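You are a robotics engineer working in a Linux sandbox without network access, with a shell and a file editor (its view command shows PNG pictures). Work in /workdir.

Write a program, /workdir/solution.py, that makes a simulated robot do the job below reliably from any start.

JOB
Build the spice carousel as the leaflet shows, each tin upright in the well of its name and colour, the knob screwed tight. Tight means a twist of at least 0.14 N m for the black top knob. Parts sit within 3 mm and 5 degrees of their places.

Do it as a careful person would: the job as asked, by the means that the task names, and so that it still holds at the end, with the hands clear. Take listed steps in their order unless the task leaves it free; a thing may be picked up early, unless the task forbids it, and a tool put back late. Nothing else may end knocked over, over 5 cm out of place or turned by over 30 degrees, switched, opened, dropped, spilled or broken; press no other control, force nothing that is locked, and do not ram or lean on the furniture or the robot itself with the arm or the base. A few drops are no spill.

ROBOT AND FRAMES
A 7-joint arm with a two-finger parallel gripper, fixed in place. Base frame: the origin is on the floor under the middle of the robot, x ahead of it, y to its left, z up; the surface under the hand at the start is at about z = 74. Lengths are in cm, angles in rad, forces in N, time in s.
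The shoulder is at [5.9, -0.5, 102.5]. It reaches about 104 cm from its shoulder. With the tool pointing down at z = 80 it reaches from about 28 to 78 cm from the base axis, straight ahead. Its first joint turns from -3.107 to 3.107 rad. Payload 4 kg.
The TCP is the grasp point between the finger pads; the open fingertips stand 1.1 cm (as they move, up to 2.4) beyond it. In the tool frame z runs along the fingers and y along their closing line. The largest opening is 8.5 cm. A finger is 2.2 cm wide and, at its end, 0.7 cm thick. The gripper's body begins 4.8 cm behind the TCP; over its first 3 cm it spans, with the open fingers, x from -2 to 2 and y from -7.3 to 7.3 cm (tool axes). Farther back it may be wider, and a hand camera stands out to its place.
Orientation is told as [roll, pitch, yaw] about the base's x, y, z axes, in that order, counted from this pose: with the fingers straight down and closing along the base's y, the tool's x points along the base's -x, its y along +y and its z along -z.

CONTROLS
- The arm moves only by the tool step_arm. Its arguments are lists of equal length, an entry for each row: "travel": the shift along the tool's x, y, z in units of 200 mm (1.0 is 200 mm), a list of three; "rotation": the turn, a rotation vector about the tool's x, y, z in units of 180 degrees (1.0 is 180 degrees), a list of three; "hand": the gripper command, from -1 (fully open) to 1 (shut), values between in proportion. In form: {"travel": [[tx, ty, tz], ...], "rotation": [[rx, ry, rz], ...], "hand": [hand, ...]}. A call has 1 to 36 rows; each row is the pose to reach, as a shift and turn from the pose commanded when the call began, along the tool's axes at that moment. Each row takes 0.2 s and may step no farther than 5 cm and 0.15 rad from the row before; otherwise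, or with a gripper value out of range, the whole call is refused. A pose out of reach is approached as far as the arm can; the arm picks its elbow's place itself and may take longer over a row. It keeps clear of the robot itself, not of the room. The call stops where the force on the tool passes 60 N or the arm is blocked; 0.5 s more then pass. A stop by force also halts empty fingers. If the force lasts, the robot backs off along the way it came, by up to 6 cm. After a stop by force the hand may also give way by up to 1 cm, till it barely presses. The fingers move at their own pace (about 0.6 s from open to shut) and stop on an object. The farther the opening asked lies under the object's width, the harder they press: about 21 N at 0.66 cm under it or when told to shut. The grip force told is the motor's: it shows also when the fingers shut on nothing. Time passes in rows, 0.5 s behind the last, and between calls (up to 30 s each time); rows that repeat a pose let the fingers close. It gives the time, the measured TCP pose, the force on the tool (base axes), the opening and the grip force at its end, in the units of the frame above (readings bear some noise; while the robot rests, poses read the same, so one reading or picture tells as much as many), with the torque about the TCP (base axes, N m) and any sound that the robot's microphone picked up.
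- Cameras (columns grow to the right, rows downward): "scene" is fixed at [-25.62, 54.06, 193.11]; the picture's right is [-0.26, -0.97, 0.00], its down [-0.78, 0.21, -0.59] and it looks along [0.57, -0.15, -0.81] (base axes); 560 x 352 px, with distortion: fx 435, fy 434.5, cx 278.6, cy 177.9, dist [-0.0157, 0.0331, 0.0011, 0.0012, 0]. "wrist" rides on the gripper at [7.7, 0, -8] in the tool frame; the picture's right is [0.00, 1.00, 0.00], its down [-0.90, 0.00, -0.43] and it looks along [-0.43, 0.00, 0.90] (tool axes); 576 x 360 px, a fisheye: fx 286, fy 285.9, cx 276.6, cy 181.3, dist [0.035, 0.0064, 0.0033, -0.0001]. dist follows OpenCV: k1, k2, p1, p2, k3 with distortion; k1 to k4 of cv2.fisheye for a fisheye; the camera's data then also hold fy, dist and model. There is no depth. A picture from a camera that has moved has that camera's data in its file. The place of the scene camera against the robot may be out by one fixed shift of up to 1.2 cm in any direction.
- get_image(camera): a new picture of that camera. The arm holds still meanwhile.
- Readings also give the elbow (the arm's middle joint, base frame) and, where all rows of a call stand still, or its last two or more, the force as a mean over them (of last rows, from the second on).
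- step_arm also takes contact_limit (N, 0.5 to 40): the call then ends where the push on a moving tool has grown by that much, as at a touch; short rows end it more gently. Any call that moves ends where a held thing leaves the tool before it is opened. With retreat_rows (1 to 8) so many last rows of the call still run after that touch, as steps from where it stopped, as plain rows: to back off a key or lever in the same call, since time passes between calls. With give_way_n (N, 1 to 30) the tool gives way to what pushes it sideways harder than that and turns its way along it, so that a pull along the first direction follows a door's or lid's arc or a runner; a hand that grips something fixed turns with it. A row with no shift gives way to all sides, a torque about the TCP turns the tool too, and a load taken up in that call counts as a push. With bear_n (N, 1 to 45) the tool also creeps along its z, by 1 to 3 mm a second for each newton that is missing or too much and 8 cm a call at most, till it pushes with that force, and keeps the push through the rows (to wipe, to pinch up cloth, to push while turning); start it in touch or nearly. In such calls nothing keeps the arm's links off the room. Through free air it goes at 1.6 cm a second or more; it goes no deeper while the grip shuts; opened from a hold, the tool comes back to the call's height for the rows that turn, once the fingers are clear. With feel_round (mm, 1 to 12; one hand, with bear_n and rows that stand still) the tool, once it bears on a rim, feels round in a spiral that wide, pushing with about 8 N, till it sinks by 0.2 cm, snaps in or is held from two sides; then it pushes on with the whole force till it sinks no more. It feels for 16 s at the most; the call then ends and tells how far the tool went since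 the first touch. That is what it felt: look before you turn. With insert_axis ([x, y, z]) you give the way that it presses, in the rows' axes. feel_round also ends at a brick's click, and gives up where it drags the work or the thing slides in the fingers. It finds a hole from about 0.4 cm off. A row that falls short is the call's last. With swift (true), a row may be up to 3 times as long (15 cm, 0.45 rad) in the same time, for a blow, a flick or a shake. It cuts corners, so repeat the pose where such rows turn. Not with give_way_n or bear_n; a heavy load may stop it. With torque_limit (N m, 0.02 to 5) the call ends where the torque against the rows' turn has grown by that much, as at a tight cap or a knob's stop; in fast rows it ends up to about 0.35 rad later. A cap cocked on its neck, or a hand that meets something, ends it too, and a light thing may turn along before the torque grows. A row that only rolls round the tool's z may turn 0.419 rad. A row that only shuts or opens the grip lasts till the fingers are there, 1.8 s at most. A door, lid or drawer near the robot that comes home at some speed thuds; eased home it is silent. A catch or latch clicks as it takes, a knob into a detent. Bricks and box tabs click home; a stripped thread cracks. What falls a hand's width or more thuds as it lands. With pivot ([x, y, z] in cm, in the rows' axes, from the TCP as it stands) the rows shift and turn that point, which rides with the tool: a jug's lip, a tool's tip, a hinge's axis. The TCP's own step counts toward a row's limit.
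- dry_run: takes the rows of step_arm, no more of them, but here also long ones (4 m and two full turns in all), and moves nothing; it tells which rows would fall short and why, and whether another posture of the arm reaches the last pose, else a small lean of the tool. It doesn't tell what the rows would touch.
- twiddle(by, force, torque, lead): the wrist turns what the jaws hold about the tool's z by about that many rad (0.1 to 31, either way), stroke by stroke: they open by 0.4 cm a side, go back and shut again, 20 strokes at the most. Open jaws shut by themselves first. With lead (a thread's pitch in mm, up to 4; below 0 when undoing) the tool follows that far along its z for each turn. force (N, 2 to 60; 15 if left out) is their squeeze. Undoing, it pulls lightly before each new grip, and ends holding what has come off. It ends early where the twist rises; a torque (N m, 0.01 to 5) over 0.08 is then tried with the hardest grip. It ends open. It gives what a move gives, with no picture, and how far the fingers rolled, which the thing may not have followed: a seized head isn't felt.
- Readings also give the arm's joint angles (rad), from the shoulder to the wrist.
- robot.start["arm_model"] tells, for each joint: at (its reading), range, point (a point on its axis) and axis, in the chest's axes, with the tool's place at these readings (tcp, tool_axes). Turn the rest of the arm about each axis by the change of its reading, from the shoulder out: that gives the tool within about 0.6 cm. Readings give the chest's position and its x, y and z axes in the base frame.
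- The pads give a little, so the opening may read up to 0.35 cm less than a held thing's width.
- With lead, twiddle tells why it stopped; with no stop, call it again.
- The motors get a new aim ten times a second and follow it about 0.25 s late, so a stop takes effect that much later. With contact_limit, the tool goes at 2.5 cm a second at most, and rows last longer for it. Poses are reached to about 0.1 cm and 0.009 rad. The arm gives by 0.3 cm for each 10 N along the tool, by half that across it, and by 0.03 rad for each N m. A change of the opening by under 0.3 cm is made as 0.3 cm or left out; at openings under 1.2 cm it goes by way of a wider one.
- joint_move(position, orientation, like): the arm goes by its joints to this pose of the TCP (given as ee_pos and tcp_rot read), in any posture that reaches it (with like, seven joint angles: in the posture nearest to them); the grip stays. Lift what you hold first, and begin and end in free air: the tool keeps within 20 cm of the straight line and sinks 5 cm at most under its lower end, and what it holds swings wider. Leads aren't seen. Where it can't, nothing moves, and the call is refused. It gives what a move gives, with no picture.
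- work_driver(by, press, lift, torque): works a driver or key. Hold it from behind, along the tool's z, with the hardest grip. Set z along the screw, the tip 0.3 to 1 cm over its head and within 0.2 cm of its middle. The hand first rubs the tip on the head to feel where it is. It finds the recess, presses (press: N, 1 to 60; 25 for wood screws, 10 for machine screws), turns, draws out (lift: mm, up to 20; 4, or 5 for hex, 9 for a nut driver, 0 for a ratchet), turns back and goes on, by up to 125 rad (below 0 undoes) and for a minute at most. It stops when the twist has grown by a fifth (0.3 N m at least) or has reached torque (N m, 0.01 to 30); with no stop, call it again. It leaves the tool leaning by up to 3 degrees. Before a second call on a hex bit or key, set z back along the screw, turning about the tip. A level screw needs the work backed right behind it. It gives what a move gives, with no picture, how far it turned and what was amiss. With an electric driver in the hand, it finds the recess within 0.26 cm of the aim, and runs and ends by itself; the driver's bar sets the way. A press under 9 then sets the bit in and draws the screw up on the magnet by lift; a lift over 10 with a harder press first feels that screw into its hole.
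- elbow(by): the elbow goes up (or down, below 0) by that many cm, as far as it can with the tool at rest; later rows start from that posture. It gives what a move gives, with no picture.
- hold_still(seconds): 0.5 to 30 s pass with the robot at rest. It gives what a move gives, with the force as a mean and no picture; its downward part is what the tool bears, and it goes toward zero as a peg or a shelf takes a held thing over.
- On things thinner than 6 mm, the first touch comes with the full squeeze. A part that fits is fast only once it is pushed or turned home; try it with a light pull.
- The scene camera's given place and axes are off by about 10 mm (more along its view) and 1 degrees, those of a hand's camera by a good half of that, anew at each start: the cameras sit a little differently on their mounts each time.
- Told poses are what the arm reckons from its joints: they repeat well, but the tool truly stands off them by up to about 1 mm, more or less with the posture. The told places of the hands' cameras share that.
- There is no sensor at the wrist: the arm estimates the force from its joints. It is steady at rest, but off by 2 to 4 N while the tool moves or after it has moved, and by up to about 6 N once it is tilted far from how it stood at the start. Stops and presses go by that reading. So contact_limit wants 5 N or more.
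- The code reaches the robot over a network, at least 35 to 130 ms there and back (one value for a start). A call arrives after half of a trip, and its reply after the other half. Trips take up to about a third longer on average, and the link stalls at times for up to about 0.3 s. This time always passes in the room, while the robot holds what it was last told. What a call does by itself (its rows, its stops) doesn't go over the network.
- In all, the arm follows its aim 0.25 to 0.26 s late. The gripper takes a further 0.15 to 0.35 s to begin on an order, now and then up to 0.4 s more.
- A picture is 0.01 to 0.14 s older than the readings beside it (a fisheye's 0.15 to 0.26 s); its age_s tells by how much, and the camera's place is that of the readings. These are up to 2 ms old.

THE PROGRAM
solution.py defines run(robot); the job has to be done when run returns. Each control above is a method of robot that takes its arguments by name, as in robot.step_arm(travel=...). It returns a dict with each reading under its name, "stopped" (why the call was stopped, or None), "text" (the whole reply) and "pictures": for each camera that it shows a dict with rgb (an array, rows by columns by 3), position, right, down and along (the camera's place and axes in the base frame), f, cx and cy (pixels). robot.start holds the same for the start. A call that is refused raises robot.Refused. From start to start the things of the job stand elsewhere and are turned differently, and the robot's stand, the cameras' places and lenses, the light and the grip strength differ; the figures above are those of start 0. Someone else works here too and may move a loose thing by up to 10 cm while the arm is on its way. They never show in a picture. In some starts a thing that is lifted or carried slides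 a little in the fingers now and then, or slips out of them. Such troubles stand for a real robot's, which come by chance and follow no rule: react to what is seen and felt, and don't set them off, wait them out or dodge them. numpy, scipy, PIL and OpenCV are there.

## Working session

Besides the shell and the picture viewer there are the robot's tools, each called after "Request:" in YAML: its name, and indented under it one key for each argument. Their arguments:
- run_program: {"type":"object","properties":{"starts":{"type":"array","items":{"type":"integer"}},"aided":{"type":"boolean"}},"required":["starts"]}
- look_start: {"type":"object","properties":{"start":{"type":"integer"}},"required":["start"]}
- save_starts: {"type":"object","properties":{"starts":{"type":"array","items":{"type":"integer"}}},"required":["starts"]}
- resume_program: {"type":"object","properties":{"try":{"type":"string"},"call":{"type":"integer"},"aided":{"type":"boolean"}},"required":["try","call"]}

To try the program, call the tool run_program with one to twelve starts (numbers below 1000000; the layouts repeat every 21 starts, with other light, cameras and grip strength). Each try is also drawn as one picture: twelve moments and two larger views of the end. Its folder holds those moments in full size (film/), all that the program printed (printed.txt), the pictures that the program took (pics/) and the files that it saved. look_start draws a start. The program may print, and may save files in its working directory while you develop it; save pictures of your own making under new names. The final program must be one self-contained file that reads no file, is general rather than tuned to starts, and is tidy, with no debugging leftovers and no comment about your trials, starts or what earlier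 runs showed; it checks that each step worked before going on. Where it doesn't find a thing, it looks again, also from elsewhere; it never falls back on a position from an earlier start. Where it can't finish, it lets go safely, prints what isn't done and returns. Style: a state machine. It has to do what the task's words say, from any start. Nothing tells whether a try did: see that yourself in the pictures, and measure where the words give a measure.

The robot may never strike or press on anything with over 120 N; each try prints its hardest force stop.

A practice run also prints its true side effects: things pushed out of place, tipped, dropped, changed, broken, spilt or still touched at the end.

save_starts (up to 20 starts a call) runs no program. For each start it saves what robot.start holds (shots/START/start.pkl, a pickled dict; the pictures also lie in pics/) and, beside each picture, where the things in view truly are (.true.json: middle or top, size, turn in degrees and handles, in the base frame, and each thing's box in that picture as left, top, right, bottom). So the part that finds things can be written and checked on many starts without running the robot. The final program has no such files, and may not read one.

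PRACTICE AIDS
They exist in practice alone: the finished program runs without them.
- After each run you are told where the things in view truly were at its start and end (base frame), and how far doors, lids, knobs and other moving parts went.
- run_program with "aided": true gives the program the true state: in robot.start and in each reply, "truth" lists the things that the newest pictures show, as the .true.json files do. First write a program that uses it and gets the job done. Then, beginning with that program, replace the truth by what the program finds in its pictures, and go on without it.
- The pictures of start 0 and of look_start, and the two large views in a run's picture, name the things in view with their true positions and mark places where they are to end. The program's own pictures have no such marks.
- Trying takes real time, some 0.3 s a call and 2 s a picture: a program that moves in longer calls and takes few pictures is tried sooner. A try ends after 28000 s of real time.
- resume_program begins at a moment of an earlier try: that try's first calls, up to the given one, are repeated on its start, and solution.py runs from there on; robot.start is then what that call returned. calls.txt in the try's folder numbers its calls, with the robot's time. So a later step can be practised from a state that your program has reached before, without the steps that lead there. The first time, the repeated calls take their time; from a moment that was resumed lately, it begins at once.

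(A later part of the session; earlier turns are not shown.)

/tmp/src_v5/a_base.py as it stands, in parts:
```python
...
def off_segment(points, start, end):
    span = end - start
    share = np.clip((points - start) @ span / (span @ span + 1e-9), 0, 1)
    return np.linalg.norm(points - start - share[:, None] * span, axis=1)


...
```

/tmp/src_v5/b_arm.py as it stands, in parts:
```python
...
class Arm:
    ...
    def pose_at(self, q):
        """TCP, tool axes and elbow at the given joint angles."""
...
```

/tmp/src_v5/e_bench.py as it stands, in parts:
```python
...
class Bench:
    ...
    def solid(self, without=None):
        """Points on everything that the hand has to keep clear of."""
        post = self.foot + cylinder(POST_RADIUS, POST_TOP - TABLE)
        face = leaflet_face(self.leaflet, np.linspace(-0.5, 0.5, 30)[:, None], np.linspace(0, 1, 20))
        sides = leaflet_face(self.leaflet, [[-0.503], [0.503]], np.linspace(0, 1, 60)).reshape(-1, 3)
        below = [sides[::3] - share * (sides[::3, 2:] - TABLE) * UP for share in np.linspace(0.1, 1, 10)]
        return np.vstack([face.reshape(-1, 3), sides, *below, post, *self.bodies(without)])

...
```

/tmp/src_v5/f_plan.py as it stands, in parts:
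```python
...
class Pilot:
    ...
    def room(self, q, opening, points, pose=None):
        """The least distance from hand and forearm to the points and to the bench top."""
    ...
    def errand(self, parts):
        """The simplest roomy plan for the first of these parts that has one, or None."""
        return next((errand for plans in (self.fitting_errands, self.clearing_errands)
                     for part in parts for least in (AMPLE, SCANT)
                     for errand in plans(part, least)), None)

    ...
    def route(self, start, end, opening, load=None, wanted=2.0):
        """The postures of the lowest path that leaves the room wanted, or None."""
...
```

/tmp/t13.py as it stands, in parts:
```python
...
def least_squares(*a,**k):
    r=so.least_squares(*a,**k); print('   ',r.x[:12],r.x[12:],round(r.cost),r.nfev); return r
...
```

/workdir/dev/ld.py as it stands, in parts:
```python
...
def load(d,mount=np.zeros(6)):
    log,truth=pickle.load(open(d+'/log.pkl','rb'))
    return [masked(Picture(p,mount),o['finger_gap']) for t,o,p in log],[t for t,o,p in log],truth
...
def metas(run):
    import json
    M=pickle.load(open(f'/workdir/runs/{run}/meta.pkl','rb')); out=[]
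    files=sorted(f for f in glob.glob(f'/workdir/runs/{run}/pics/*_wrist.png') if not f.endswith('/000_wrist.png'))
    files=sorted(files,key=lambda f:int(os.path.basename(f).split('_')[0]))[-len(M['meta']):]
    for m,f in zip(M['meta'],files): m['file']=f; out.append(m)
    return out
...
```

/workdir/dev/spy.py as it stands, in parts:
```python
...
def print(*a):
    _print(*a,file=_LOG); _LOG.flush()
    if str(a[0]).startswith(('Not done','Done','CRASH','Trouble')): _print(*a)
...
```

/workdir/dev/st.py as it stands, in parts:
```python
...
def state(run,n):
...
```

```bash
cd /workdir && python3 dev/brief.py $(ls runs | grep ^031); echo; grep -n "" runs/031_start301/log.txt | sed -n 1,70p | cut -c1-220
```

```text
031_start216 ['Done in 1225 s, 543 calls, fitted 19'] ferries 2 ['caught 0.72 0.72', 'knob left 0.05']
031_start222 ['Done in 1372 s, 615 calls, fitted 19'] ferries 0 ['caught 0.71 0.71', 'knob left 0.04']
   carry after #103 ('caraway', 0, '') 270s -> Trouble in carry: stopped on the way: the held thing left the tool.
   grasp after #219 ('fennel', 0, '') 461s -> Trouble in grasp: stopped in lifting: stopped in row 6: the held thing left the tool.
031_start223 ['Done in 1370 s, 560 calls, fitted 19'] ferries 0 ['caught 0.72 0.72', 'knob left 0.04']
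   grasp after #163 ('fennel', 10, '') 404s -> Trouble in grasp: stopped in lifting: stopped in row 5: the held thing left the tool.
   seat_tin after #460 ('ginger', 0, '') 939s  felt 0.38
   weak: #418 carousel 86/185
031_start224 ['Done in 1306 s, 513 calls, fitted 19'] ferries 0 ['caught 0.71 0.71', 'knob left 0.03']
   weak: #470 sight collar 28/70
031_start225 ['Done in 1262 s, 544 calls, fitted 19'] ferries 2 ['caught 0.7 0.7', 'knob left 0.04']
   weak: #249 hold sleeve [0.06 0.61 0.  ] 35 74
031_start226 ['Done in 1270 s, 562 calls, fitted 19'] ferries 0 ['caught 0.74 0.72', 'knob left 0.04']
   carry after #195 ('turmeric', 30, '') 439s -> Trouble in carry: stopped on the way: the held thing left the tool.
   weak: #401 sight nigella 22/49; #511 carousel 81/189; #520 carousel 88/196
031_start227 ['Done in 1244 s, 533 calls, fitted 19'] ferries 1 ['caught 0.73 0.73', 'knob left 0.04']
031_start228 ['Done in 987 s, 528 calls, fitted 7'] ferries 1 []
   peek after #57 ('first ring', 55, '') 145s -> Trouble in peek: the carousel is not where it was.
   peek after #66 ('first ring', 55, '') 152s -> Trouble in peek: the carousel is not where it was.
   choose after #281  550s -> Trouble in choose: the fennel is out of sight or out of reach.
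   choose after #322  615s -> Trouble in choose: the fennel is out of sight or out of reach.
   choose after #363  677s -> Trouble in choose: the fennel is out of sight or out of reach.
   choose after #404  735s -> Trouble in choose: the fennel is out of sight or out of reach.
     survey ['collar'] [('fennel', array([59.1 , 12.35, 74.  ]), array([0., 0., 1.]))]
   choose after #445  827s -> Trouble in choose: the fennel is out of sight or out of reach.
   choose after #486  912s -> Trouble in choose: the fennel is out of sight or out of reach.
   choose after #527  977s -> Trouble in choose: the fennel is out of sight or out of reach.
   withdraw after #527  983s -> Not done: fennel, sleeve, second ring, dark, mustard, nigella, garlic, cardamom, ginger, sumac, collar, knob not fitted.
   weak: #57 carousel 15/41; #66 carousel 15/43
031_start229 ['Done in 1271 s, 541 calls, fitted 19'] ferries 2 ['caught 0.7 0.63', 'knob left 0.04']
031_start230 ['Done in 1266 s, 509 calls, fitted 19'] ferries 0 ['caught 0.7 0.7', 'knob left 0.05']
031_start301 ['Done in 625 s, 385 calls, fitted 2'] ferries 0 []
   grasp after #94 ('caraway', 0, '') 272s -> Trouble in grasp: the hand met something on the way down.
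   survey after #99  277s -> Trouble in survey: the carousel is not in sight.
   survey after #140  340s -> Trouble in survey: the carousel is not in sight.
   survey after #181  395s -> Trouble in survey: the carousel is not in sight.
   survey after #222  444s -> Trouble in survey: the carousel is not in sight.
   survey after #263  483s -> Trouble in survey: the carousel is not in sight.
   survey after #304  521s -> Trouble in survey: the carousel is not in sight.
   survey after #345  571s -> Trouble in survey: the carousel is not in sight.
   withdraw after #384  624s -> Not done: caraway, mace, nutmeg, fennel, turmeric, chilli, sleeve, second ring, dark, mustard, nigella, garlic, cardamom, ginger, 
031_start302 ['Done in 1450 s, 630 calls, fitted 19'] ferries 1 ['caught 0.74 0.73', 'knob left 0.04']
   seat_tin after #222 ('chilli', 20, '') 492s  felt 0.36
   grasp after #311 ('mustard', 20, '') 723s -> Trouble in grasp: the mustard is not where it should be.
   grasp after #424 ('garlic', 0, '') 926s -> Trouble in grasp: stopped in lifting: stopped in row 7: the held thing left the tool.
   weak: #249 hold sleeve 33/71

1:== find_foot after #0  0s
2:   #2 joint_move  t9 [ 35.2   29.4  117.89] F [-1.  -3.1 -0.8] gap 8.52 
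3:   #4 picture
4:== calibrate after #4  7s
5:   #5 joint_move  t17 [ 59.17  19.4  104.94] F [-0.5 -3.1  0. ] gap 8.52 
6:   #7 picture
7:   #8 joint_move  t32 [ 54.35  29.48 104.96] F [-1.9 -1.5 -0.9] gap 8.52 
8:   #10 picture
9:   #11 joint_move  t40 [ 49.73  21.05 103.91] F [-1.7  1.3  0.4] gap 8.52 
10:   #13 picture
11:calibrated 0.89 [-0.01  0.81  0.12  0.    0.    0.01] [53.3  22.18  0.15  0.14  0.9   0.28]
12:  matches [0.68 0.13 0.15 0.56]
13:  leaflet 0.9511739701461357 [67.8  34.68 -0.72]
14:== survey after #13  30s
15:   #14 joint_move  t46 [ 67.    11.45 103.88] F [-0.9 -2.3 -1.1] gap 8.52 
16:   #16 picture
17:   #17 joint_move  t50 [ 84.19   1.1  103.57] F [-1.6 -2.6  1.1] gap 8.52 
18:   #19 picture
19:   #20 joint_move  t53 [ 69.72 -16.12 103.86] F [-1.1 -1.   0.7] gap 8.52 
20:   #22 picture
21:   #23 joint_move  t56 [ 51.98  -3.47 103.89] F [-1.9 -3.1  0.9] gap 8.52 
22:   #25 picture
23:   #26 joint_move  t59 [ 37.42   8.53 103.85] F [-1.2 -4.3 -0.9] gap 8.52 
24:   #28 picture
25:   #29 joint_move  t62 [ 25.5   21.5  104.21] F [ 0.1 -2.5 -0.9] gap 8.52 
26:   #31 picture
27:   #32 joint_move  t65 [ 11.48  34.99 103.85] F [-0.1 -6.4 -0.5] gap 8.52 
28:   #34 picture
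29:   #35 joint_move  t69 [ 27.48  53.72 103.8 ] F [-2.7 -2.8 -0.6] gap 8.52 
30:   #37 picture
31:   #38 joint_move  t71 [ 38.92  36.   103.9 ] F [-0.8 -1.4 -0.6] gap 8.52 
32:   #40 picture
33:  leaflet 0.9372902781151199 [67.3  34.68 -0.74]
34:  survey [] [('first ring', array([66.3 , -9.94, 74.  ]), array([0., 0., 1.]))]
35:== choose after #40  122s
36:== reach after #40 ('first ring', 55, '') 137s
37:   #42 joint_move  t98 [ 65.54 -10.07  84.42] F [-1.7 -1.6  2.8] gap 5.4 
38:   #45 picture
39:  sight first ring [-0.01 -0.04  0.  ] 80 81
40:== grasp after #45 ('first ring', 55, '') 148s
41:   #47 step_arm {'contact_limit': 7} t104 [ 65.47 -10.13  76.3 ] F [-0.5 -1.4  2.2] gap 5.4 
42:   #49 picture
43:  sight first ring [-0.01  0.01  0.  ] 70 80
44:== carry after #51 ('first ring', 55, '') 155s
45:   #52 joint_move  t110 [ 65.48 -10.19  93.41] F [-2.8 -1.5  0.6] gap 3.96 
46:   #53 joint_move  t112 [52.73 21.59 98.94] F [-2.4 -2.7  1. ] gap 3.96 
47:   #55 picture
48:  hold first ring [ 0.04 -0.08  0.  ] 49 79
49:  carousel [0. 0. 0.] 0 0
50:== peek after #55 ('first ring', 55, '') 160s
51:   #56 joint_move  t115 [51.97 12.66 98.98] F [-1.5 -1.2  4.3] gap 3.96 
52:   #58 picture
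53:   #59 joint_move  t118 [52.69 21.67 98.86] F [-2.7 -2.2  2.8] gap 3.96 
54:  carousel [-0.05 -0.07  0.  ] 37 40
55:== aim after #59 ('first ring', 55, '') 164s
56:== thread after #60 ('first ring', 55, '') 165s
57:   #61 step_arm {'contact_limit': 6} t122 [52.67 21.59 95.1 ] F [-1.2 -0.2  2.1] gap 3.96 
58:   #62 step_arm {'contact_limit': 9} t129 [52.73 21.59 78.86] F [ 0.1 -2.7  2.3] gap 3.96 stopped in row 30: TOUCH
59:  seated 0.03
60:== confirm after #64 ('first ring', 55, '') 175s
61:   #66 picture
62:  sight first ring [-0.05 -0.04  0.  ] 73 83
63:  carousel [ 0.06 -0.03  0.  ] 24 26
64:  off [-0.05 -0.04  0.  ] [-0.03  0.01  0.  ]
65:== choose after #66  177s
66:== reach after #66 ('pale', 50, '') 179s
67:   #68 joint_move  t145 [37.95 37.13 86.28] F [-0.5 -1.9  0.8] gap 3.93 
68:   #71 picture
69:  sight pale [ 0.11 -0.1   0.01] 116 157
70:== grasp after #71 ('pale', 50, '') 185s
```

View /workdir/runs/031_start301/film.png

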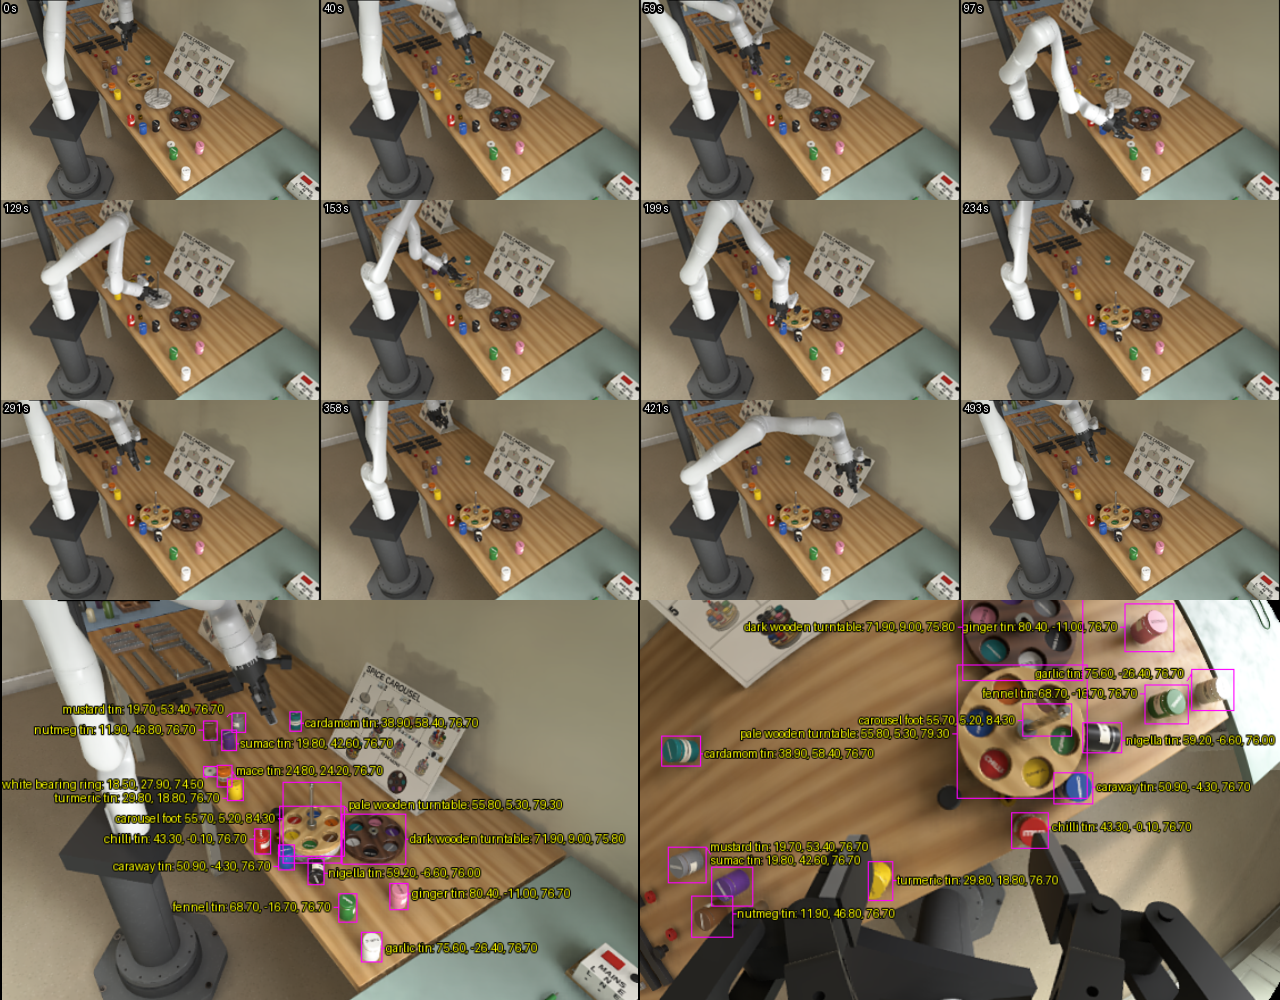

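```bash
cd /workdir && grep -n "" runs/031_start301/log.txt | sed -n 70,112p | cut -c1-220; sed -n 78,100p runs/031_start301/calls.txt | cut -c1-260; ls runs/031_start301/film runs/031_start301/pics | head -60; cat dev/show.py
```

```text
70:== grasp after #71 ('pale', 50, '') 185s
71:   #73 step_arm {'contact_limit': 7} t151 [38.09 36.93 78.26] F [-0.2 -2.9  2. ] gap 3.93 
72:   #75 picture
73:  sight pale [-0.02  0.02 -0.01] 147 192
74:== carry after #77 ('pale', 50, '') 191s
75:   #78 joint_move  t158 [ 38.17  36.92 101.29] F [-0.9 -3.1  0. ] gap 2.55 
76:   #79 joint_move  t160 [ 52.23  22.28 100.88] F [-1.4  0.7 -0.4] gap 2.55 
77:   #81 picture
78:  hold pale [ 0.11  0.   -0.01] 164 213
79:  carousel [0. 0. 0.] 0 0
80:== aim after #81 ('pale', 50, '') 198s
81:== thread after #82 ('pale', 50, '') 199s
82:   #83 step_arm {'contact_limit': 6} t166 [52.24 22.41 97.8 ] F [-1.2  0.4 -1.5] gap 2.55 stopped in row 12: TOUCH
83:   #84 step_arm {'bear_n': 8, 'feel_round': 5} t179 [52.22 22.42 89.76] F [-3.1  0.3  0. ] gap 2.55 mean force: [-2.79, 0.24, 0.09]
84:   #85 step_arm {'contact_limit': 9} t183 [52.19 22.47 81.8 ] F [-3.1 -1.2  1.9] gap 2.55 stopped in row 16: TOUCH
85:  seated -0.0
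86:== confirm after #87 ('pale', 50, '') 260s
87:   #89 picture
88:  sight pale [0.06 0.   0.01] 88 128
89:  off [0.06 0.   0.  ] [0.04 0.08 0.  ]
90:== choose after #89  262s
91:== reach after #89 ('caraway', 0, '') 263s
92:   #91 joint_move  t197 [50.76 -4.51 87.71] F [-2.  -3.6 -2.7] gap 5.43 
93:   #94 picture
94:  sight caraway [-0.04  0.03  0.  ] 41 48
95:== grasp after #94 ('caraway', 0, '') 272s
96:   #96 step_arm {'contact_limit': 7} t203 [50.77 -4.44 81.05] F [-0.8 -2.  -1.6] gap 5.43 stopped in row 4: TOUCH
97:Trouble in grasp: the hand met something on the way down.
98:== recover after #96 ('caraway', 0, '') 273s
99:== survey after #99  277s
100:   #100 joint_move  t209 [ 43.23  -1.54 103.82] F [-0.7 -1.9 -0.9] gap 6.24 
101:   #102 picture
102:   #103 joint_move  t212 [ 64.11  14.09 103.85] F [-2.  -2.4  0.8] gap 6.24 
103:   #105 picture
104:   #106 joint_move  t216 [ 81.35   3.68 103.48] F [-1.7 -0.3 -1.6] gap 6.24 
105:   #108 picture
106:   #109 joint_move  t219 [ 66.91 -13.52 103.94] F [ 0.7 -2.1  0.6] gap 6.24 
107:   #111 picture
108:   #112 joint_move  t222 [ 49.14  -1.02 103.93] F [-0.4 -2.3  0. ] gap 6.24 
109:   #114 picture
110:   #115 joint_move  t225 [ 34.62  10.75 103.82] F [-0.3 -1.8 -0.2] gap 6.24 
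111:   #117 picture
112:   #118 joint_move  t228 [ 22.8   23.96 104.29] F [-0.8 -2.9 -1.3] gap 6.24 
78 158.5 s joint_move
79 160.2 s joint_move
80 161.0 s step_arm
81 161.1 s get_image
82 162.9 s step_arm
83 166.0 s step_arm
84 178.6 s step_arm
85 182.8 s step_arm
86 184.2 s step_arm
87 187.6 s step_arm
88 188.4 s step_arm
89 188.5 s get_image
90 190.5 s step_arm
91 197.2 s joint_move
92 198.8 s step_arm
93 199.7 s step_arm
94 199.7 s get_image
95 200.8 s step_arm
96 202.6 s step_arm
97 203.7 s step_arm
98 204.9 s step_arm
99 206.7 s step_arm
100 208.9 s joint_move
runs/031_start301/film:
00_0s.png
01_40s.png
02_59s.png
03_97s.png
04_129s.png
05_153s.png
06_199s.png
07_234s.png
08_291s.png
09_358s.png
10_421s.png
11_493s.png

runs/031_start301/pics:
000_scene.json
000_scene.png
000_wrist.json
000_wrist.png
005_wrist.json
005_wrist.png
009_wrist.json
009_wrist.png
013_wrist.json
013_wrist.png
017_wrist.json
017_wrist.png
021_wrist.json
021_wrist.png
024_wrist.json
024_wrist.png
028_wrist.json
028_wrist.png
031_wrist.json
031_wrist.png
035_wrist.json
035_wrist.png
038_wrist.json
038_wrist.png
042_wrist.json
042_wrist.png
045_wrist.json
045_wrist.png
049_wrist.json
049_wrist.png
056_wrist.json
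056_wrist.png
061_wrist.json
061_wrist.png
068_wrist.json
068_wrist.png
071_wrist.json
071_wrist.png
081_wrist.json
081_wrist.png
088_wrist.json
088_wrist.png
092_wrist.json
092_wrist.png
099_wrist.json
exec(open('/workdir/dev/ld.py').read())
ms=metas(sys.argv[1]); a,b=int(sys.argv[2]),int(sys.argv[3]); k=float(sys.argv[4]) if len(sys.argv)>4 else 1
ims=[cv2.resize(shown(m),None,fx=k,fy=k,interpolation=cv2.INTER_AREA) for m in ms if a<=m['n']<=b]
sheet(ims,min(len(ims),int(3/k)))
```

```bash
cd /workdir && python3 dev/show.py 031_start301 88 103 && cat dev/spy.py dev/ld.py dev/st.py dev/moves.py
```

```text
# ======== development hooks ========
import pickle as _pk, time as _tm, base64 as _b64, zlib as _zl, traceback as _tb
_LOG=open('log.txt','w'); _print=print
def print(*a):
    _print(*a,file=_LOG); _LOG.flush()
    if str(a[0]).startswith(('Not done','Done','CRASH','Trouble')): _print(*a)
np.set_printoptions(precision=2,suppress=True,linewidth=170)
class _Spy:
    def __init__(s,r,n=0): s.r=r; s.start=r.start; s.Refused=r.Refused; s.n=n; s.meta=[]; s.job=None; s.state=''; s.truths=[]
    def __getattr__(s,name):
        f=getattr(s.r,name)
        def call(**k):
            t=_tm.time()
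            try: o=f(**k)
            except s.r.Refused as e:
                print('   #%d REFUSED'%s.n,name,str(e)[:200]); raise
            s.n+=1
            if 'truth' in o: s.truths.append((s.n,o['truth']))
            if name=='get_image':
                j=s.job; e=j.errand
                s.meta.append(dict(n=s.n,state=s.state,part=e and e.part.name,hold=e and (e.hold.base.copy(),e.hold.axes.copy()),place=e and e.part.place,axes=e and e.part.axes,reading={a:b for a,b in j.arm.reading.items() if a not in('pictures','truth','arm_model')},mount=j.mount,foot=j.bench.foot,parts={p.name:(p.place,p.axes,p.fitted) for p in j.bench.parts.values()},cam={a:b for a,b in o['pictures'][k['camera']].items() if a!='rgb'}))
                print('   #%d picture'%s.n)
            else:
                opt={a:b for a,b in k.items() if a not in('travel','rotation','hand','position','orientation','like','insert_axis')}
                if opt or o['stopped'] or name!='step_arm':
                    txt=' | '.join(l for l in o['text'].split('\n') if not l.startswith(('clock','ee_pos','tcp_rot','force:','moment:','finger_','joint angles','elbow','chest','truth','joints allow')))
                    print('   #%d'%s.n,name,opt or '','t%.0f'%o['clock'],np.array(o['ee_pos']),'F',np.round(o['force'],1),'gap',o['finger_gap'],txt.replace('the force on the tool changed by as much as was asked; the commanded pose now lies on the row\'s line, as far along as the tool got','TOUCH')[:420])
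            return o
        return call
def _dump(j,state):
    d={k:v for k,v in j.__dict__.items() if k not in('robot','arm','pilot','views','step')}
    return _pk.dumps((_plain(d),state.__name__,j.arm.command,j.robot.n))
def _plain(v):
    if type(v).__name__ in('Part','Bench','Hold','Errand','Way','Plan'): return ('@',type(v).__name__,_plain(v.__dict__),id(v))
    if isinstance(v,Counter): return v
    if isinstance(v,dict): return {k:_plain(x) for k,x in v.items() if k!='views'}
    if isinstance(v,list): return [_plain(x) for x in v]
    if callable(v): return ('@','state',v.__name__)
    return v
def _build(v,j,memo):
    if isinstance(v,Counter): return v
    if isinstance(v,tuple) and len(v)>=3 and isinstance(v[0],str) and v[0]=='@':
        if v[1]=='Delaunay': return None
        if v[1]=='state': return getattr(j,v[2])
        if v[3] in memo: return memo[v[3]]
        o=Bench() if v[1]=='Bench' else object.__new__(globals()[v[1]]); o.__dict__.update(_build(v[2],j,memo))
        memo[v[3]]=o
        return o
    if isinstance(v,dict): return {k:_build(x,j,memo) for k,x in v.items()}
    if isinstance(v,list): return [_build(x,j,memo) for x in v]
    return v
_RESUME=None
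_keep={}
_HOOK=None
def run(robot):
    spy=_Spy(robot); t0=_tm.time(); states={}
    if _RESUME:
        d,name,cmd,n,model=_pk.loads(_zl.decompress(_b64.b64decode(_RESUME)))
        spy.start=dict(spy.start); spy.start.update(model); spy.n=n
    j=Job(spy); spy.job=j; first=j.find_foot
    if _RESUME:
        j.__dict__.update(_build(d,j,{})); j.pilot=Pilot(j.arm,j.bench); j.arm.command=cmd; first=getattr(j,name); j.views=[]
        spy.n-=1; j.arm.note(spy.hold_still(seconds=.5))
    model={k:spy.start[k] for k in('arm_model','chest position')}
    def step(state):
        spy.state=state.__name__; e=j.errand
        print('== %s after #%d'%(state.__name__,spy.n),(e.part.name,round(np.degrees(np.arctan2(e.hold.axes[0,2],-e.hold.axes[2,2]))),'' if e.target.fitted else 'ferry') if e and state.__name__!='choose' else '','%.0fs'%(_tm.time()-t0))
        st=_pk.loads(_dump(j,state)); b=st[0]['bench'][2]
        if b['plan']: b['plan'],b['margins']=_keep.setdefault(0,(b['plan'],b['margins']))
        states[spy.n]=st+(model,)
        if _HOOK:
            r=_HOOK(j,state)
            if r is not False: return r
        return state()
    j.step=step
    try: j.run(first)
    except Exception: print('CRASH',_tb.format_exc()[-1500:])
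    print('Done in %.0f s, %d calls, fitted %d'%(_tm.time()-t0,spy.n,sum(p.fitted for p in j.bench.parts.values())))
    _pk.dump(dict(meta=spy.meta,states=states,truths=spy.truths),open('meta.pkl','wb'))
import glob,pickle,time,os,sys
import numpy as np
np.set_printoptions(precision=2,suppress=True,linewidth=170)
for f in sorted(glob.glob('/workdir/src/*.py')): exec(compile(open(f).read(),f,'exec'))
def load(d,mount=np.zeros(6)):
    log,truth=pickle.load(open(d+'/log.pkl','rb'))
    return [masked(Picture(p,mount),o['finger_gap']) for t,o,p in log],[t for t,o,p in log],truth
def u8(I): return np.clip(I,0,255).astype(np.uint8)[:,:,::-1].copy()
def sheet(ims,n,name='a'):
    ims=list(ims)
    while len(ims)%n: ims.append(np.zeros_like(ims[0]))
    cv2.imwrite(f'/workdir/v/{name}.png',np.vstack([np.hstack(ims[i:i+n]) for i in range(0,len(ims),n)]))
def metas(run):
    import json
    M=pickle.load(open(f'/workdir/runs/{run}/meta.pkl','rb')); out=[]
    files=sorted(f for f in glob.glob(f'/workdir/runs/{run}/pics/*_wrist.png') if not f.endswith('/000_wrist.png'))
    files=sorted(files,key=lambda f:int(os.path.basename(f).split('_')[0]))[-len(M['meta']):]
    for m,f in zip(M['meta'],files): m['file']=f; out.append(m)
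    return out
def masked(p,g): p.hide_fingers(g); return p
def pic(m,mount=None,mask=True):
    d=dict(m['cam'],rgb=cv2.imread(m['file'])[:,:,::-1]); p=Picture(d,m['mount'] if mount is None else mount); return masked(p,m['reading']['finger_gap']) if mask else p
def tool(m): return np.array(m['reading']['ee_pos']),Rotation.from_euler('xyz',m['reading']['tcp_rot']).as_matrix()@AT_REST
def shown(m):
    I=cv2.imread(m['file']); cv2.putText(I,'%d %s %s'%(m['n'],m['state'],m['part']),(4,16),0,.55,(0,255,255),2); return I
def draw(I,p,c,col=(0,0,255),k=1,o=(0,0)):
    for q in p.pixels(c.centre+c.radius*heading(np.linspace(0,6.283,40))@c.axes.T): cv2.circle(I,tuple(((q-o+.5)*k-.5).round().astype(int)),1 if k>1 else 0,col,-1)
exec(open('/workdir/dev/ld.py').read())
_src=open('/workdir/dev/spy.py').read(); exec(_src[_src.index('def _build'):_src.index('_RESUME=None')])
class FakeRobot:
    class Refused(Exception): pass
def state(run,n):
    M=pickle.load(open(f'/workdir/runs/{run}/meta.pkl','rb')); d,name,cmd,n,model=M['states'][n]
    r=FakeRobot(); start=pickle.load(open('/workdir/shots/%d/start.pkl'%(int(run.split('start')[1])%21),'rb')); r.start=dict(start,**model)
    j=Job(r); j.step=None; j.__dict__.update(_build(d,j,{})); j.pilot=Pilot(j.arm,j.bench)
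    ms=[m for m in M["meta"] if m["n"]<=n] or M["meta"][:1]; j.arm.note(ms[-1]['reading'])
    j.bench.__dict__.setdefault('refuted',[])
    if 'spread' in j.bench.__dict__:
        b=j.bench; P=[pic(m,j.mount) for m in metas(run) if m['state'] in('calibrate','survey')][:12]; b.locate_leaflet(P,b.along)
        first=_build(M['states'][min(k for k,s in M['states'].items() if s[1]=='reach')][0]['bench'],j,{}); first.map_out(P); b.plan,b.margins=first.plan,first.margins; del b.spread
    return j
def resurvey(run,n):
    """Runs the survey that began after call n on its pictures."""
    j=state(run,n); q=[pic(m) for m in metas(run) if m['n']>n and m['state']=='survey']
    j.look_down=lambda *a,**k:q.pop(0); t=time.time()
    try: j.survey()
    except Trouble as e: print(e)
    print('survey %.1fs'%(time.time()-t)); return j
"""moves.py RUN name: when the thing's true pose changed"""
import pickle,sys,numpy as np
M=pickle.load(open(f'/workdir/runs/{sys.argv[1]}/meta.pkl','rb')); last=None
for n,T in M['truths']:
    for t in T:
        if sys.argv[2] in t['name']:
            v=np.array([*t['centre'],t['yaw']/10,t['tilt']/10])
            if last is None or abs(v-last).max()>float((sys.argv[3:] or [.15])[0]):
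                k=max(k for k in M['states'] if k<n); print(n,M['states'][k][1],t['centre'],t['yaw'],t['tilt']); last=v
```

View /workdir/v/a.png

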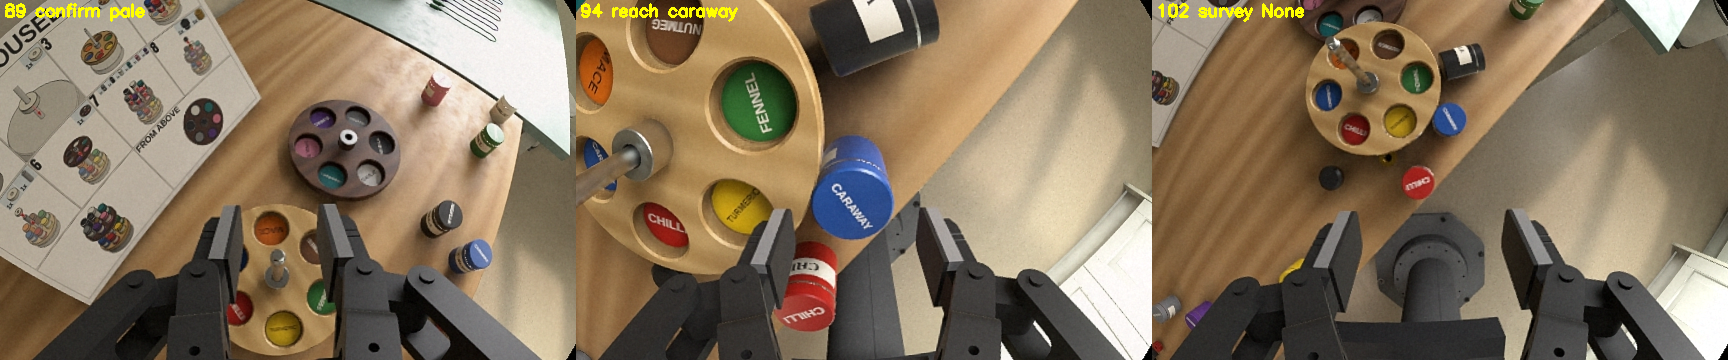

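```bash
cd /workdir && cat > /tmp/t20.py <<'E'
exec(open('/workdir/dev/st.py').read())
run='031_start301'
ms={m['n']:m for m in metas(run)}
a,b=np.array(ms[89]['reading']['joint angles']),np.array(ms[94]['reading']['joint angles'])
print(a,b,b-a)
M=pickle.load(open(f'/workdir/runs/{run}/meta.pkl','rb'))
j=state(run,89); 
print(j.errand.take.above)
pts=j.bench.solid()
q=j.errand.take.above
for s in np.linspace(0,1,21):
    v=a+(q-a)*s; p,ax,el=j.arm.pose_at(v)
    print(round(s,2),p,ax[:,2],ax[:,0],round(j.pilot.room(v,5.4,pts),2))
print(j.pilot.route(a,q,5.4))
E
python3 /tmp/t20.py; python3 dev/moves.py 031_start301 foot; python3 dev/moves.py 031_start301 nigella
```

```text
[ 0.84  0.28  0.01  2.07 -1.81 -0.71  1.13] [-0.1   0.6   0.    1.8  -0.01  0.73 -0.02] [-0.95  0.32 -0.01 -0.27  1.81  1.44 -1.15]
[-0.1   0.52  0.    1.75 -0.    0.87 -0.03]
0.0 [ 52.27  22.18 100.88] [ 0.76 -0.1  -0.64] [ 0.64 -0.08  0.77] 3.0
0.05 [ 54.4   23.33 101.29] [ 0.78 -0.04 -0.63] [ 0.62 -0.1   0.78] 3.0
0.1 [ 56.27  24.34 101.6 ] [ 0.79  0.01 -0.62] [ 0.61 -0.11  0.78] 3.0
0.15 [ 57.9   25.16 101.78] [ 0.79  0.07 -0.61] [ 0.61 -0.12  0.78] 3.0
0.2 [ 59.27  25.78 101.79] [ 0.79  0.12 -0.6 ] [ 0.62 -0.13  0.78] 3.0
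0.25 [ 60.4   26.19 101.63] [ 0.78  0.17 -0.61] [ 0.63 -0.13  0.77] 3.0
0.3 [ 61.29  26.34 101.27] [ 0.76  0.21 -0.62] [ 0.65 -0.12  0.75] 3.0
0.35 [ 61.94  26.22 100.72] [ 0.74  0.25 -0.63] [ 0.67 -0.12  0.73] 3.0
0.4 [62.37 25.81 99.99] [ 0.71  0.28 -0.65] [ 0.7  -0.11  0.71] 3.0
0.45 [62.58 25.08 99.08] [ 0.67  0.3  -0.68] [ 0.73 -0.09  0.68] 3.0
0.5 [62.57 24.02 98.01] [ 0.63  0.31 -0.71] [ 0.76 -0.08  0.64] 3.0
0.55 [62.34 22.62 96.83] [ 0.59  0.32 -0.74] [ 0.8  -0.06  0.6 ] 3.0
0.6 [61.91 20.87 95.55] [ 0.54  0.31 -0.78] [ 0.83 -0.05  0.55] 3.0
0.65 [61.26 18.76 94.23] [ 0.49  0.3  -0.82] [ 0.87 -0.03  0.5 ] 3.0
0.7 [60.4  16.3  92.91] [ 0.43  0.28 -0.86] [ 0.9  -0.02  0.44] 3.0
0.75 [59.33 13.51 91.64] [ 0.37  0.25 -0.9 ] [ 0.93 -0.02  0.37] 3.0
0.8 [58.05 10.41 90.46] [ 0.3   0.21 -0.93] [ 0.95 -0.02  0.3 ] 3.0
0.85 [56.55  7.02 89.43] [ 0.23  0.17 -0.96] [ 0.97 -0.04  0.23] 3.0
0.9 [54.84  3.39 88.6 ] [ 0.16  0.12 -0.98] [ 0.99 -0.06  0.15] 3.0
0.95 [52.92 -0.45 88.01] [ 0.08  0.06 -0.99] [ 0.99 -0.09  0.07] 3.0
1.0 [50.8  -4.44 87.7 ] [ 0. -0. -1.] [ 0.99 -0.13  0.  ] 3.0
[array([-0.1 ,  0.52,  0.  ,  1.75, -0.  ,  0.87, -0.03])]
1 find_foot [53.4, 22.3, 84.3] -45.0 0
91 reach [55.7, 5.2, 84.3] -5.0 0
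1 find_foot [57.1, -1.3, 76.7] 146.0 0
91 reach [59.2, -6.6, 76.0] -166.0 90
```

```bash
cd /workdir && cat > /tmp/t21.py <<'E'
exec(open('/workdir/dev/st.py').read())
import re
rows=[]
for d in sorted(glob.glob('/workdir/runs/0[23][0-9]_*')):
    run=os.path.basename(d)
    if int(run[:3])<27 or not os.path.exists(d+'/meta.pkl'): continue
    M=pickle.load(open(d+'/meta.pkl','rb'))
    C={int(l.split()[0]):(float(l.split()[1]),l.split()[3]) for l in open(d+'/calls.txt') if l[0].isdigit()}
    ms={m['n']:m for m in M['meta']}
    j=None
    for n,st in M['states'].items():
        if st[1]=='reach' and n in ms:
            k=n+1; jm=[]
            while k in C and C[k][1]!='get_image':
                if C[k][1]=='joint_move': jm.append(k)
                k+=1
            if len(jm)!=1: continue
            e=st[0]['errand'][2]; q=e['take'][2]['above']; a=np.array(ms[n]['reading']['joint angles'])
            if j is None: j=state(run,n)
            path=np.array([j.arm.pose_at(v)[0] for v in np.linspace(a,q,9)])
            rows.append((run,jm[0],C[jm[0]][0]-C[jm[0]-1][0],np.abs(q-a).max(),np.abs(q-a).argmax(),off_segment(path,path[0],path[-1]).max(),a[5]*q[5]<0,np.linalg.norm(path[-1]-path[0]),q-a))
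pickle.dump(rows,open('/tmp/jm.pkl','wb'))
print(len(rows))
rows.sort(key=lambda r:-r[5])
for r in rows[:40]: print(r[0],r[1],'dur %.1f dq %.2f j%d off %.1f flip %d len %.0f'%r[2:8],r[8])
E
python3 /tmp/t21.py
```

```text
  leaflet 0.9078389011688955 [72.62 47.41 -0.8 ]
  leaflet 0.9627686755248464 [ 61.34 -35.88  -2.28]
  leaflet 0.9276333879056187 [71.   41.14 -0.84]
  leaflet 0.9446503865750895 [68.84 36.74 -0.85]
  leaflet 0.9652147228916005 [73.26 44.3  -0.72]
  leaflet 0.9561730847237262 [67.9  27.19 -0.71]
  leaflet 0.9461194107267157 [72.74 29.94 -0.79]
  leaflet 0.9256845220482613 [66.86 35.19 -0.75]
  leaflet 0.8745763552300635 [64.38 40.01 -0.8 ]
  leaflet 0.9307207596392651 [59.2  46.98 -0.89]
  leaflet 0.9461286842672431 [62.33 48.14 -0.59]
  leaflet 0.9555254717447355 [65.21 50.   -0.69]
526
030_start211 642 dur 3.8 dq 1.17 j3 off 12.0 flip 0 len 61 [ 1.    0.87 -0.01 -1.17  0.01  0.31 -0.75]
027_start116 65 dur 6.5 dq 1.99 j4 off 11.8 flip 0 len 25 [-0.04 -0.    0.06  0.57  1.99  0.65 -1.06]
030_start215 211 dur 3.8 dq 1.18 j3 off 11.7 flip 0 len 59 [ 0.8   1.15 -0.03 -1.18  0.01  0.2  -0.03]
027_start106 470 dur 3.9 dq 1.07 j3 off 11.4 flip 0 len 61 [ 1.01  0.8   0.   -1.07 -0.    0.27 -1.  ]
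030_start221 42 dur 5.3 dq 1.51 j5 off 11.4 flip 1 len 65 [-1.07  0.4  -0.04  0.48  0.3  -1.51 -0.17]
028_start132 42 dur 5.6 dq 1.68 j6 off 11.3 flip 0 len 63 [-1.18  1.07 -0.01 -1.13 -0.99  0.39  1.68]
030_start216 42 dur 5.7 dq 1.68 j6 off 11.3 flip 0 len 63 [-1.18  1.07 -0.01 -1.13 -0.99  0.39  1.68]
031_start216 42 dur 5.7 dq 1.69 j6 off 11.2 flip 0 len 63 [-1.16  1.07  0.01 -1.12 -1.    0.39  1.69]
031_start224 70 dur 7.7 dq 2.39 j4 off 11.1 flip 0 len 25 [ 1.23  0.32  0.04  0.06 -2.39 -0.06  0.95]
031_start301 42 dur 5.5 dq 1.63 j5 off 11.1 flip 1 len 57 [-1.22  0.57  0.01  0.4   0.71 -1.63 -0.21]
030_start217 42 dur 5.5 dq 1.63 j5 off 11.0 flip 1 len 57 [-1.23  0.56 -0.01  0.4   0.71 -1.63 -0.22]
028_start119 66 dur 7.7 dq 2.38 j4 off 11.0 flip 0 len 25 [ 1.24  0.32  0.05  0.07 -2.38 -0.07  0.95]
030_start211 187 dur 4.2 dq 1.30 j3 off 11.0 flip 0 len 53 [ 0.74  1.23 -0.   -1.3   0.    0.42  1.02]
031_start301 91 dur 6.7 dq 1.81 j4 off 10.8 flip 1 len 30 [-0.94  0.24 -0.01 -0.32  1.81  1.58 -1.16]
027_start112 87 dur 6.0 dq 1.81 j4 off 10.8 flip 1 len 30 [-0.94  0.25 -0.01 -0.32  1.81  1.57 -1.16]
030_start217 87 dur 6.8 dq 1.81 j4 off 10.7 flip 1 len 30 [-0.94  0.24 -0.01 -0.32  1.81  1.57 -1.16]
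027_start111 42 dur 6.1 dq 1.81 j6 off 10.6 flip 0 len 63 [-1.07  0.94 -0.01 -1.08 -0.59  0.29 -1.81]
030_start217 64 dur 7.3 dq 2.25 j4 off 9.8 flip 0 len 25 [ 1.16  0.33  0.05  0.05 -2.25 -0.2   0.92]
031_start301 68 dur 7.3 dq 2.24 j4 off 9.8 flip 0 len 25 [ 1.19  0.33  0.07  0.04 -2.24 -0.2   0.9 ]
031_start223 213 dur 3.8 dq 1.13 j3 off 9.5 flip 0 len 53 [-0.84  1.07 -0.08 -1.13 -0.14  0.31  1.01]
031_start222 346 dur 4.3 dq 1.23 j6 off 9.4 flip 0 len 57 [ 1.01  0.68 -0.12 -0.18  0.65 -0.46 -1.23]
030_start211 339 dur 4.0 dq 1.11 j1 off 9.2 flip 0 len 54 [ 0.94  1.11 -0.14 -1.01  0.47  0.49  1.06]
030_start211 286 dur 4.6 dq 1.33 j6 off 9.2 flip 0 len 52 [ 1.01  0.84 -0.01 -0.33  0.68 -0.43 -1.33]
030_start220 411 dur 3.5 dq 1.10 j0 off 9.2 flip 0 len 57 [ 1.1  -0.12  0.03  0.69 -0.02 -0.57 -0.81]
027_start115 415 dur 3.6 dq 1.10 j0 off 9.1 flip 0 len 57 [ 1.1  -0.11  0.03  0.68 -0.02 -0.57 -0.68]
030_start215 521 dur 3.9 dq 1.26 j0 off 9.1 flip 0 len 55 [ 1.26  0.2   0.03  0.17 -0.03 -0.2  -0.04]
028_start117 275 dur 4.3 dq 1.21 j6 off 9.0 flip 0 len 53 [ 0.9   0.78 -0.09 -0.28  0.64 -0.47 -1.21]
027_start105 205 dur 3.5 dq 1.05 j3 off 8.9 flip 0 len 55 [-0.82  0.93 -0.02 -1.05  0.01  0.47  0.07]
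027_start106 349 dur 3.5 dq 1.04 j0 off 8.8 flip 0 len 57 [-1.04  0.54 -0.01 -0.53 -0.01 -0.01 -0.79]
030_start215 164 dur 3.6 dq 1.10 j1 off 8.8 flip 0 len 49 [ 0.69  1.1   0.01 -1.06 -0.    0.3   0.99]
028_start117 110 dur 6.0 dq 1.82 j5 off 8.7 flip 1 len 34 [ 0.77  0.69 -0.1   0.54 -0.96 -1.82  0.19]
028_start125 342 dur 3.0 dq 0.88 j3 off 8.6 flip 0 len 58 [-0.82  0.67  0.04 -0.88 -0.01  0.22 -0.05]
031_start302 474 dur 4.0 dq 1.26 j3 off 8.6 flip 0 len 48 [-0.66  1.08 -0.05 -1.26  0.01  0.52 -0.97]
031_start230 351 dur 3.2 dq 0.87 j3 off 8.6 flip 0 len 58 [-0.83  0.67  0.03 -0.87 -0.01  0.21 -0.05]
030_start211 576 dur 3.4 dq 1.01 j0 off 8.6 flip 0 len 56 [-1.01  0.53  0.01 -0.51 -0.   -0.02 -0.55]
028_start110 165 dur 3.8 dq 1.11 j1 off 8.6 flip 0 len 49 [ 0.64  1.11 -0.02 -1.07  0.    0.31  0.09]
028_start124 384 dur 4.2 dq 1.33 j3 off 8.5 flip 0 len 46 [ 0.77 -0.46  0.01  1.33 -0.01 -0.88 -0.37]
027_start106 235 dur 4.6 dq 1.32 j6 off 8.4 flip 0 len 52 [ 0.88  0.75 -0.13 -0.24  0.67 -0.42 -1.32]
031_start229 388 dur 4.1 dq 1.32 j3 off 8.4 flip 0 len 46 [ 0.77 -0.45  0.02  1.32 -0.01 -0.86 -0.37]
031_start227 379 dur 4.8 dq 1.62 j3 off 8.0 flip 0 len 43 [ 0.58 -0.61  0.01  1.62 -0.01 -1.02 -0.18]
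```

```bash
cd /workdir && cat > /tmp/t22.py <<'E'
import pickle,numpy as np
np.set_printoptions(precision=2,suppress=True,linewidth=170)
rows=pickle.load(open('/tmp/jm.pkl','rb'))
from scipy.optimize import least_squares
D=np.array([r[2] for r in rows]); Q=np.abs([r[8] for r in rows]); L=np.array([r[7] for r in rows])
def model(p): return p[0]+np.max(np.c_[Q*p[1:8],L*p[8]],axis=1)
f=least_squares(lambda p:model(p)-D,[.7]+[2.7]*7+[.04],loss='cauchy',f_scale=.1); print(f.x)
res=D-model(f.x); print(np.percentile(res,[1,10,50,90,99]))
for i in np.argsort(-np.abs(res))[:22]:
    r=rows[i]; print(r[0],r[1],'res %.2f'%res[i],'dur %.1f dq %.2f j%d off %.1f flip %d len %.0f'%r[2:8],r[8])
print('flips')
for i,r in enumerate(rows):
    if r[6]: print(r[0],r[1],'res %.2f'%res[i],'dur %.1f dq %.2f j%d off %.1f flip %d len %.0f'%r[2:8],r[8])
E
python3 /tmp/t22.py | cut -c1-150 | head -70; python3 dev/moves.py 030_start217 foot;  python3 dev/moves.py 027_start112 foot
```

```text
[0.85 2.5  2.51 2.76 2.51 2.86 2.83 2.84 0.04]
[-0.17 -0.1   0.    0.16  0.74]
028_start110 411 res 0.81 dur 3.6 dq 0.77 j0 off 5.5 flip 0 len 46 [-0.77  0.45  0.03 -0.38 -0.01 -0.07  0.01]
030_start213 344 res 0.80 dur 3.6 dq 0.77 j3 off 5.3 flip 0 len 45 [-0.44  0.69  0.04 -0.77 -0.01 -0.27 -0.69]
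027_start108 346 res 0.78 dur 3.6 dq 0.76 j3 off 5.3 flip 0 len 45 [-0.45  0.68  0.04 -0.76 -0.01 -0.27 -0.69]
030_start217 87 res 0.77 dur 6.8 dq 1.81 j4 off 10.7 flip 1 len 30 [-0.94  0.24 -0.01 -0.32  1.81  1.57 -1.16]
030_start220 347 res 0.75 dur 3.7 dq 0.84 j0 off 7.2 flip 0 len 57 [-0.84  0.5   0.03 -0.55 -0.02  0.22 -0.04]
030_start210 456 res 0.75 dur 4.2 dq 0.92 j5 off 4.9 flip 0 len 46 [-0.48  0.27  0.    0.08 -0.05 -0.92 -0.58]
027_start107 461 res 0.74 dur 3.5 dq 0.68 j5 off 6.0 flip 0 len 53 [-0.62  0.4   0.02 -0.25  0.05 -0.68 -0.04]
030_start215 457 res 0.73 dur 3.5 dq 0.77 j0 off 5.3 flip 0 len 46 [-0.77  0.41  0.03 -0.32 -0.02 -0.09 -0.64]
030_start212 510 res 0.73 dur 3.1 dq 0.60 j0 off 4.1 flip 0 len 43 [-0.6   0.43  0.03 -0.45  0.04  0.38 -0.19]
030_start221 366 res 0.72 dur 3.8 dq 0.89 j0 off 7.8 flip 0 len 60 [-0.89  0.39  0.04 -0.34 -0.04 -0.22 -0.12]
027_start113 158 res 0.72 dur 3.2 dq 0.65 j0 off 4.7 flip 0 len 46 [-0.65  0.31 -0.02 -0.56  0.02  0.07  0.51]
028_start124 218 res 0.71 dur 3.7 dq 0.75 j6 off 4.6 flip 0 len 48 [-0.62  0.09 -0.01  0.05 -0.01 -0.66  0.75]
030_start217 304 res 0.70 dur 3.8 dq 0.90 j0 off 5.6 flip 0 len 48 [ 0.9   0.2   0.02  0.09 -0.01 -0.26 -0.09]
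030_start218 536 res 0.70 dur 4.1 dq 0.90 j6 off 5.3 flip 0 len 45 [ 0.75  0.66 -0.   -0.35  0.01  0.05 -0.9 ]
030_start217 346 res 0.69 dur 3.3 dq 0.68 j3 off 6.2 flip 0 len 49 [-0.67  0.57  0.02 -0.68 -0.   -0.07 -0.09]
028_start118 468 res 0.68 dur 3.3 dq 0.71 j3 off 5.3 flip 0 len 43 [ 0.66  0.6   0.02 -0.71 -0.01  0.1   0.28]
030_start220 442 res 0.68 dur 3.5 dq 0.79 j1 off 4.8 flip 0 len 42 [-0.57  0.79 -0.04 -0.6   0.02  0.16  0.  ]
027_start111 205 res 0.68 dur 3.5 dq 0.79 j0 off 5.8 flip 0 len 45 [-0.79  0.74 -0.04 -0.45  0.    0.05  0.02]
028_start124 477 res 0.67 dur 2.9 dq 0.55 j3 off 3.1 flip 0 len 31 [ 0.27  0.21 -0.04  0.55  0.01 -0.42  0.07]
031_start301 91 res 0.67 dur 6.7 dq 1.81 j4 off 10.8 flip 1 len 30 [-0.94  0.24 -0.01 -0.32  1.81  1.58 -1.16]
027_start105 410 res 0.65 dur 4.0 dq 0.88 j5 off 3.9 flip 0 len 42 [-0.48  0.18  0.01  0.18  0.03 -0.88 -0.71]
030_start212 488 res 0.65 dur 3.3 dq 0.72 j1 off 6.0 flip 0 len 50 [-0.57  0.72 -0.02 -0.53 -0.03 -0.36  0.07]
flips
027_start112 87 res -0.03 dur 6.0 dq 1.81 j4 off 10.8 flip 1 len 30 [-0.94  0.25 -0.01 -0.32  1.81  1.57 -1.16]
028_start117 110 res -0.01 dur 6.0 dq 1.82 j5 off 8.7 flip 1 len 34 [ 0.77  0.69 -0.1   0.54 -0.96 -1.82  0.19]
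030_start217 42 res 0.04 dur 5.5 dq 1.63 j5 off 11.0 flip 1 len 57 [-1.23  0.56 -0.01  0.4   0.71 -1.63 -0.22]
030_start217 87 res 0.77 dur 6.8 dq 1.81 j4 off 10.7 flip 1 len 30 [-0.94  0.24 -0.01 -0.32  1.81  1.57 -1.16]
030_start221 42 res 0.16 dur 5.3 dq 1.51 j5 off 11.4 flip 1 len 65 [-1.07  0.4  -0.04  0.48  0.3  -1.51 -0.17]
031_start301 42 res 0.03 dur 5.5 dq 1.63 j5 off 11.1 flip 1 len 57 [-1.22  0.57  0.01  0.4   0.71 -1.63 -0.21]
031_start301 91 res 0.67 dur 6.7 dq 1.81 j4 off 10.8 flip 1 len 30 [-0.94  0.24 -0.01 -0.32  1.81  1.58 -1.16]
1 find_foot [53.4, 22.3, 84.3] -45.0 0
1 find_foot [53.4, 22.3, 84.3] -45.0 0
```

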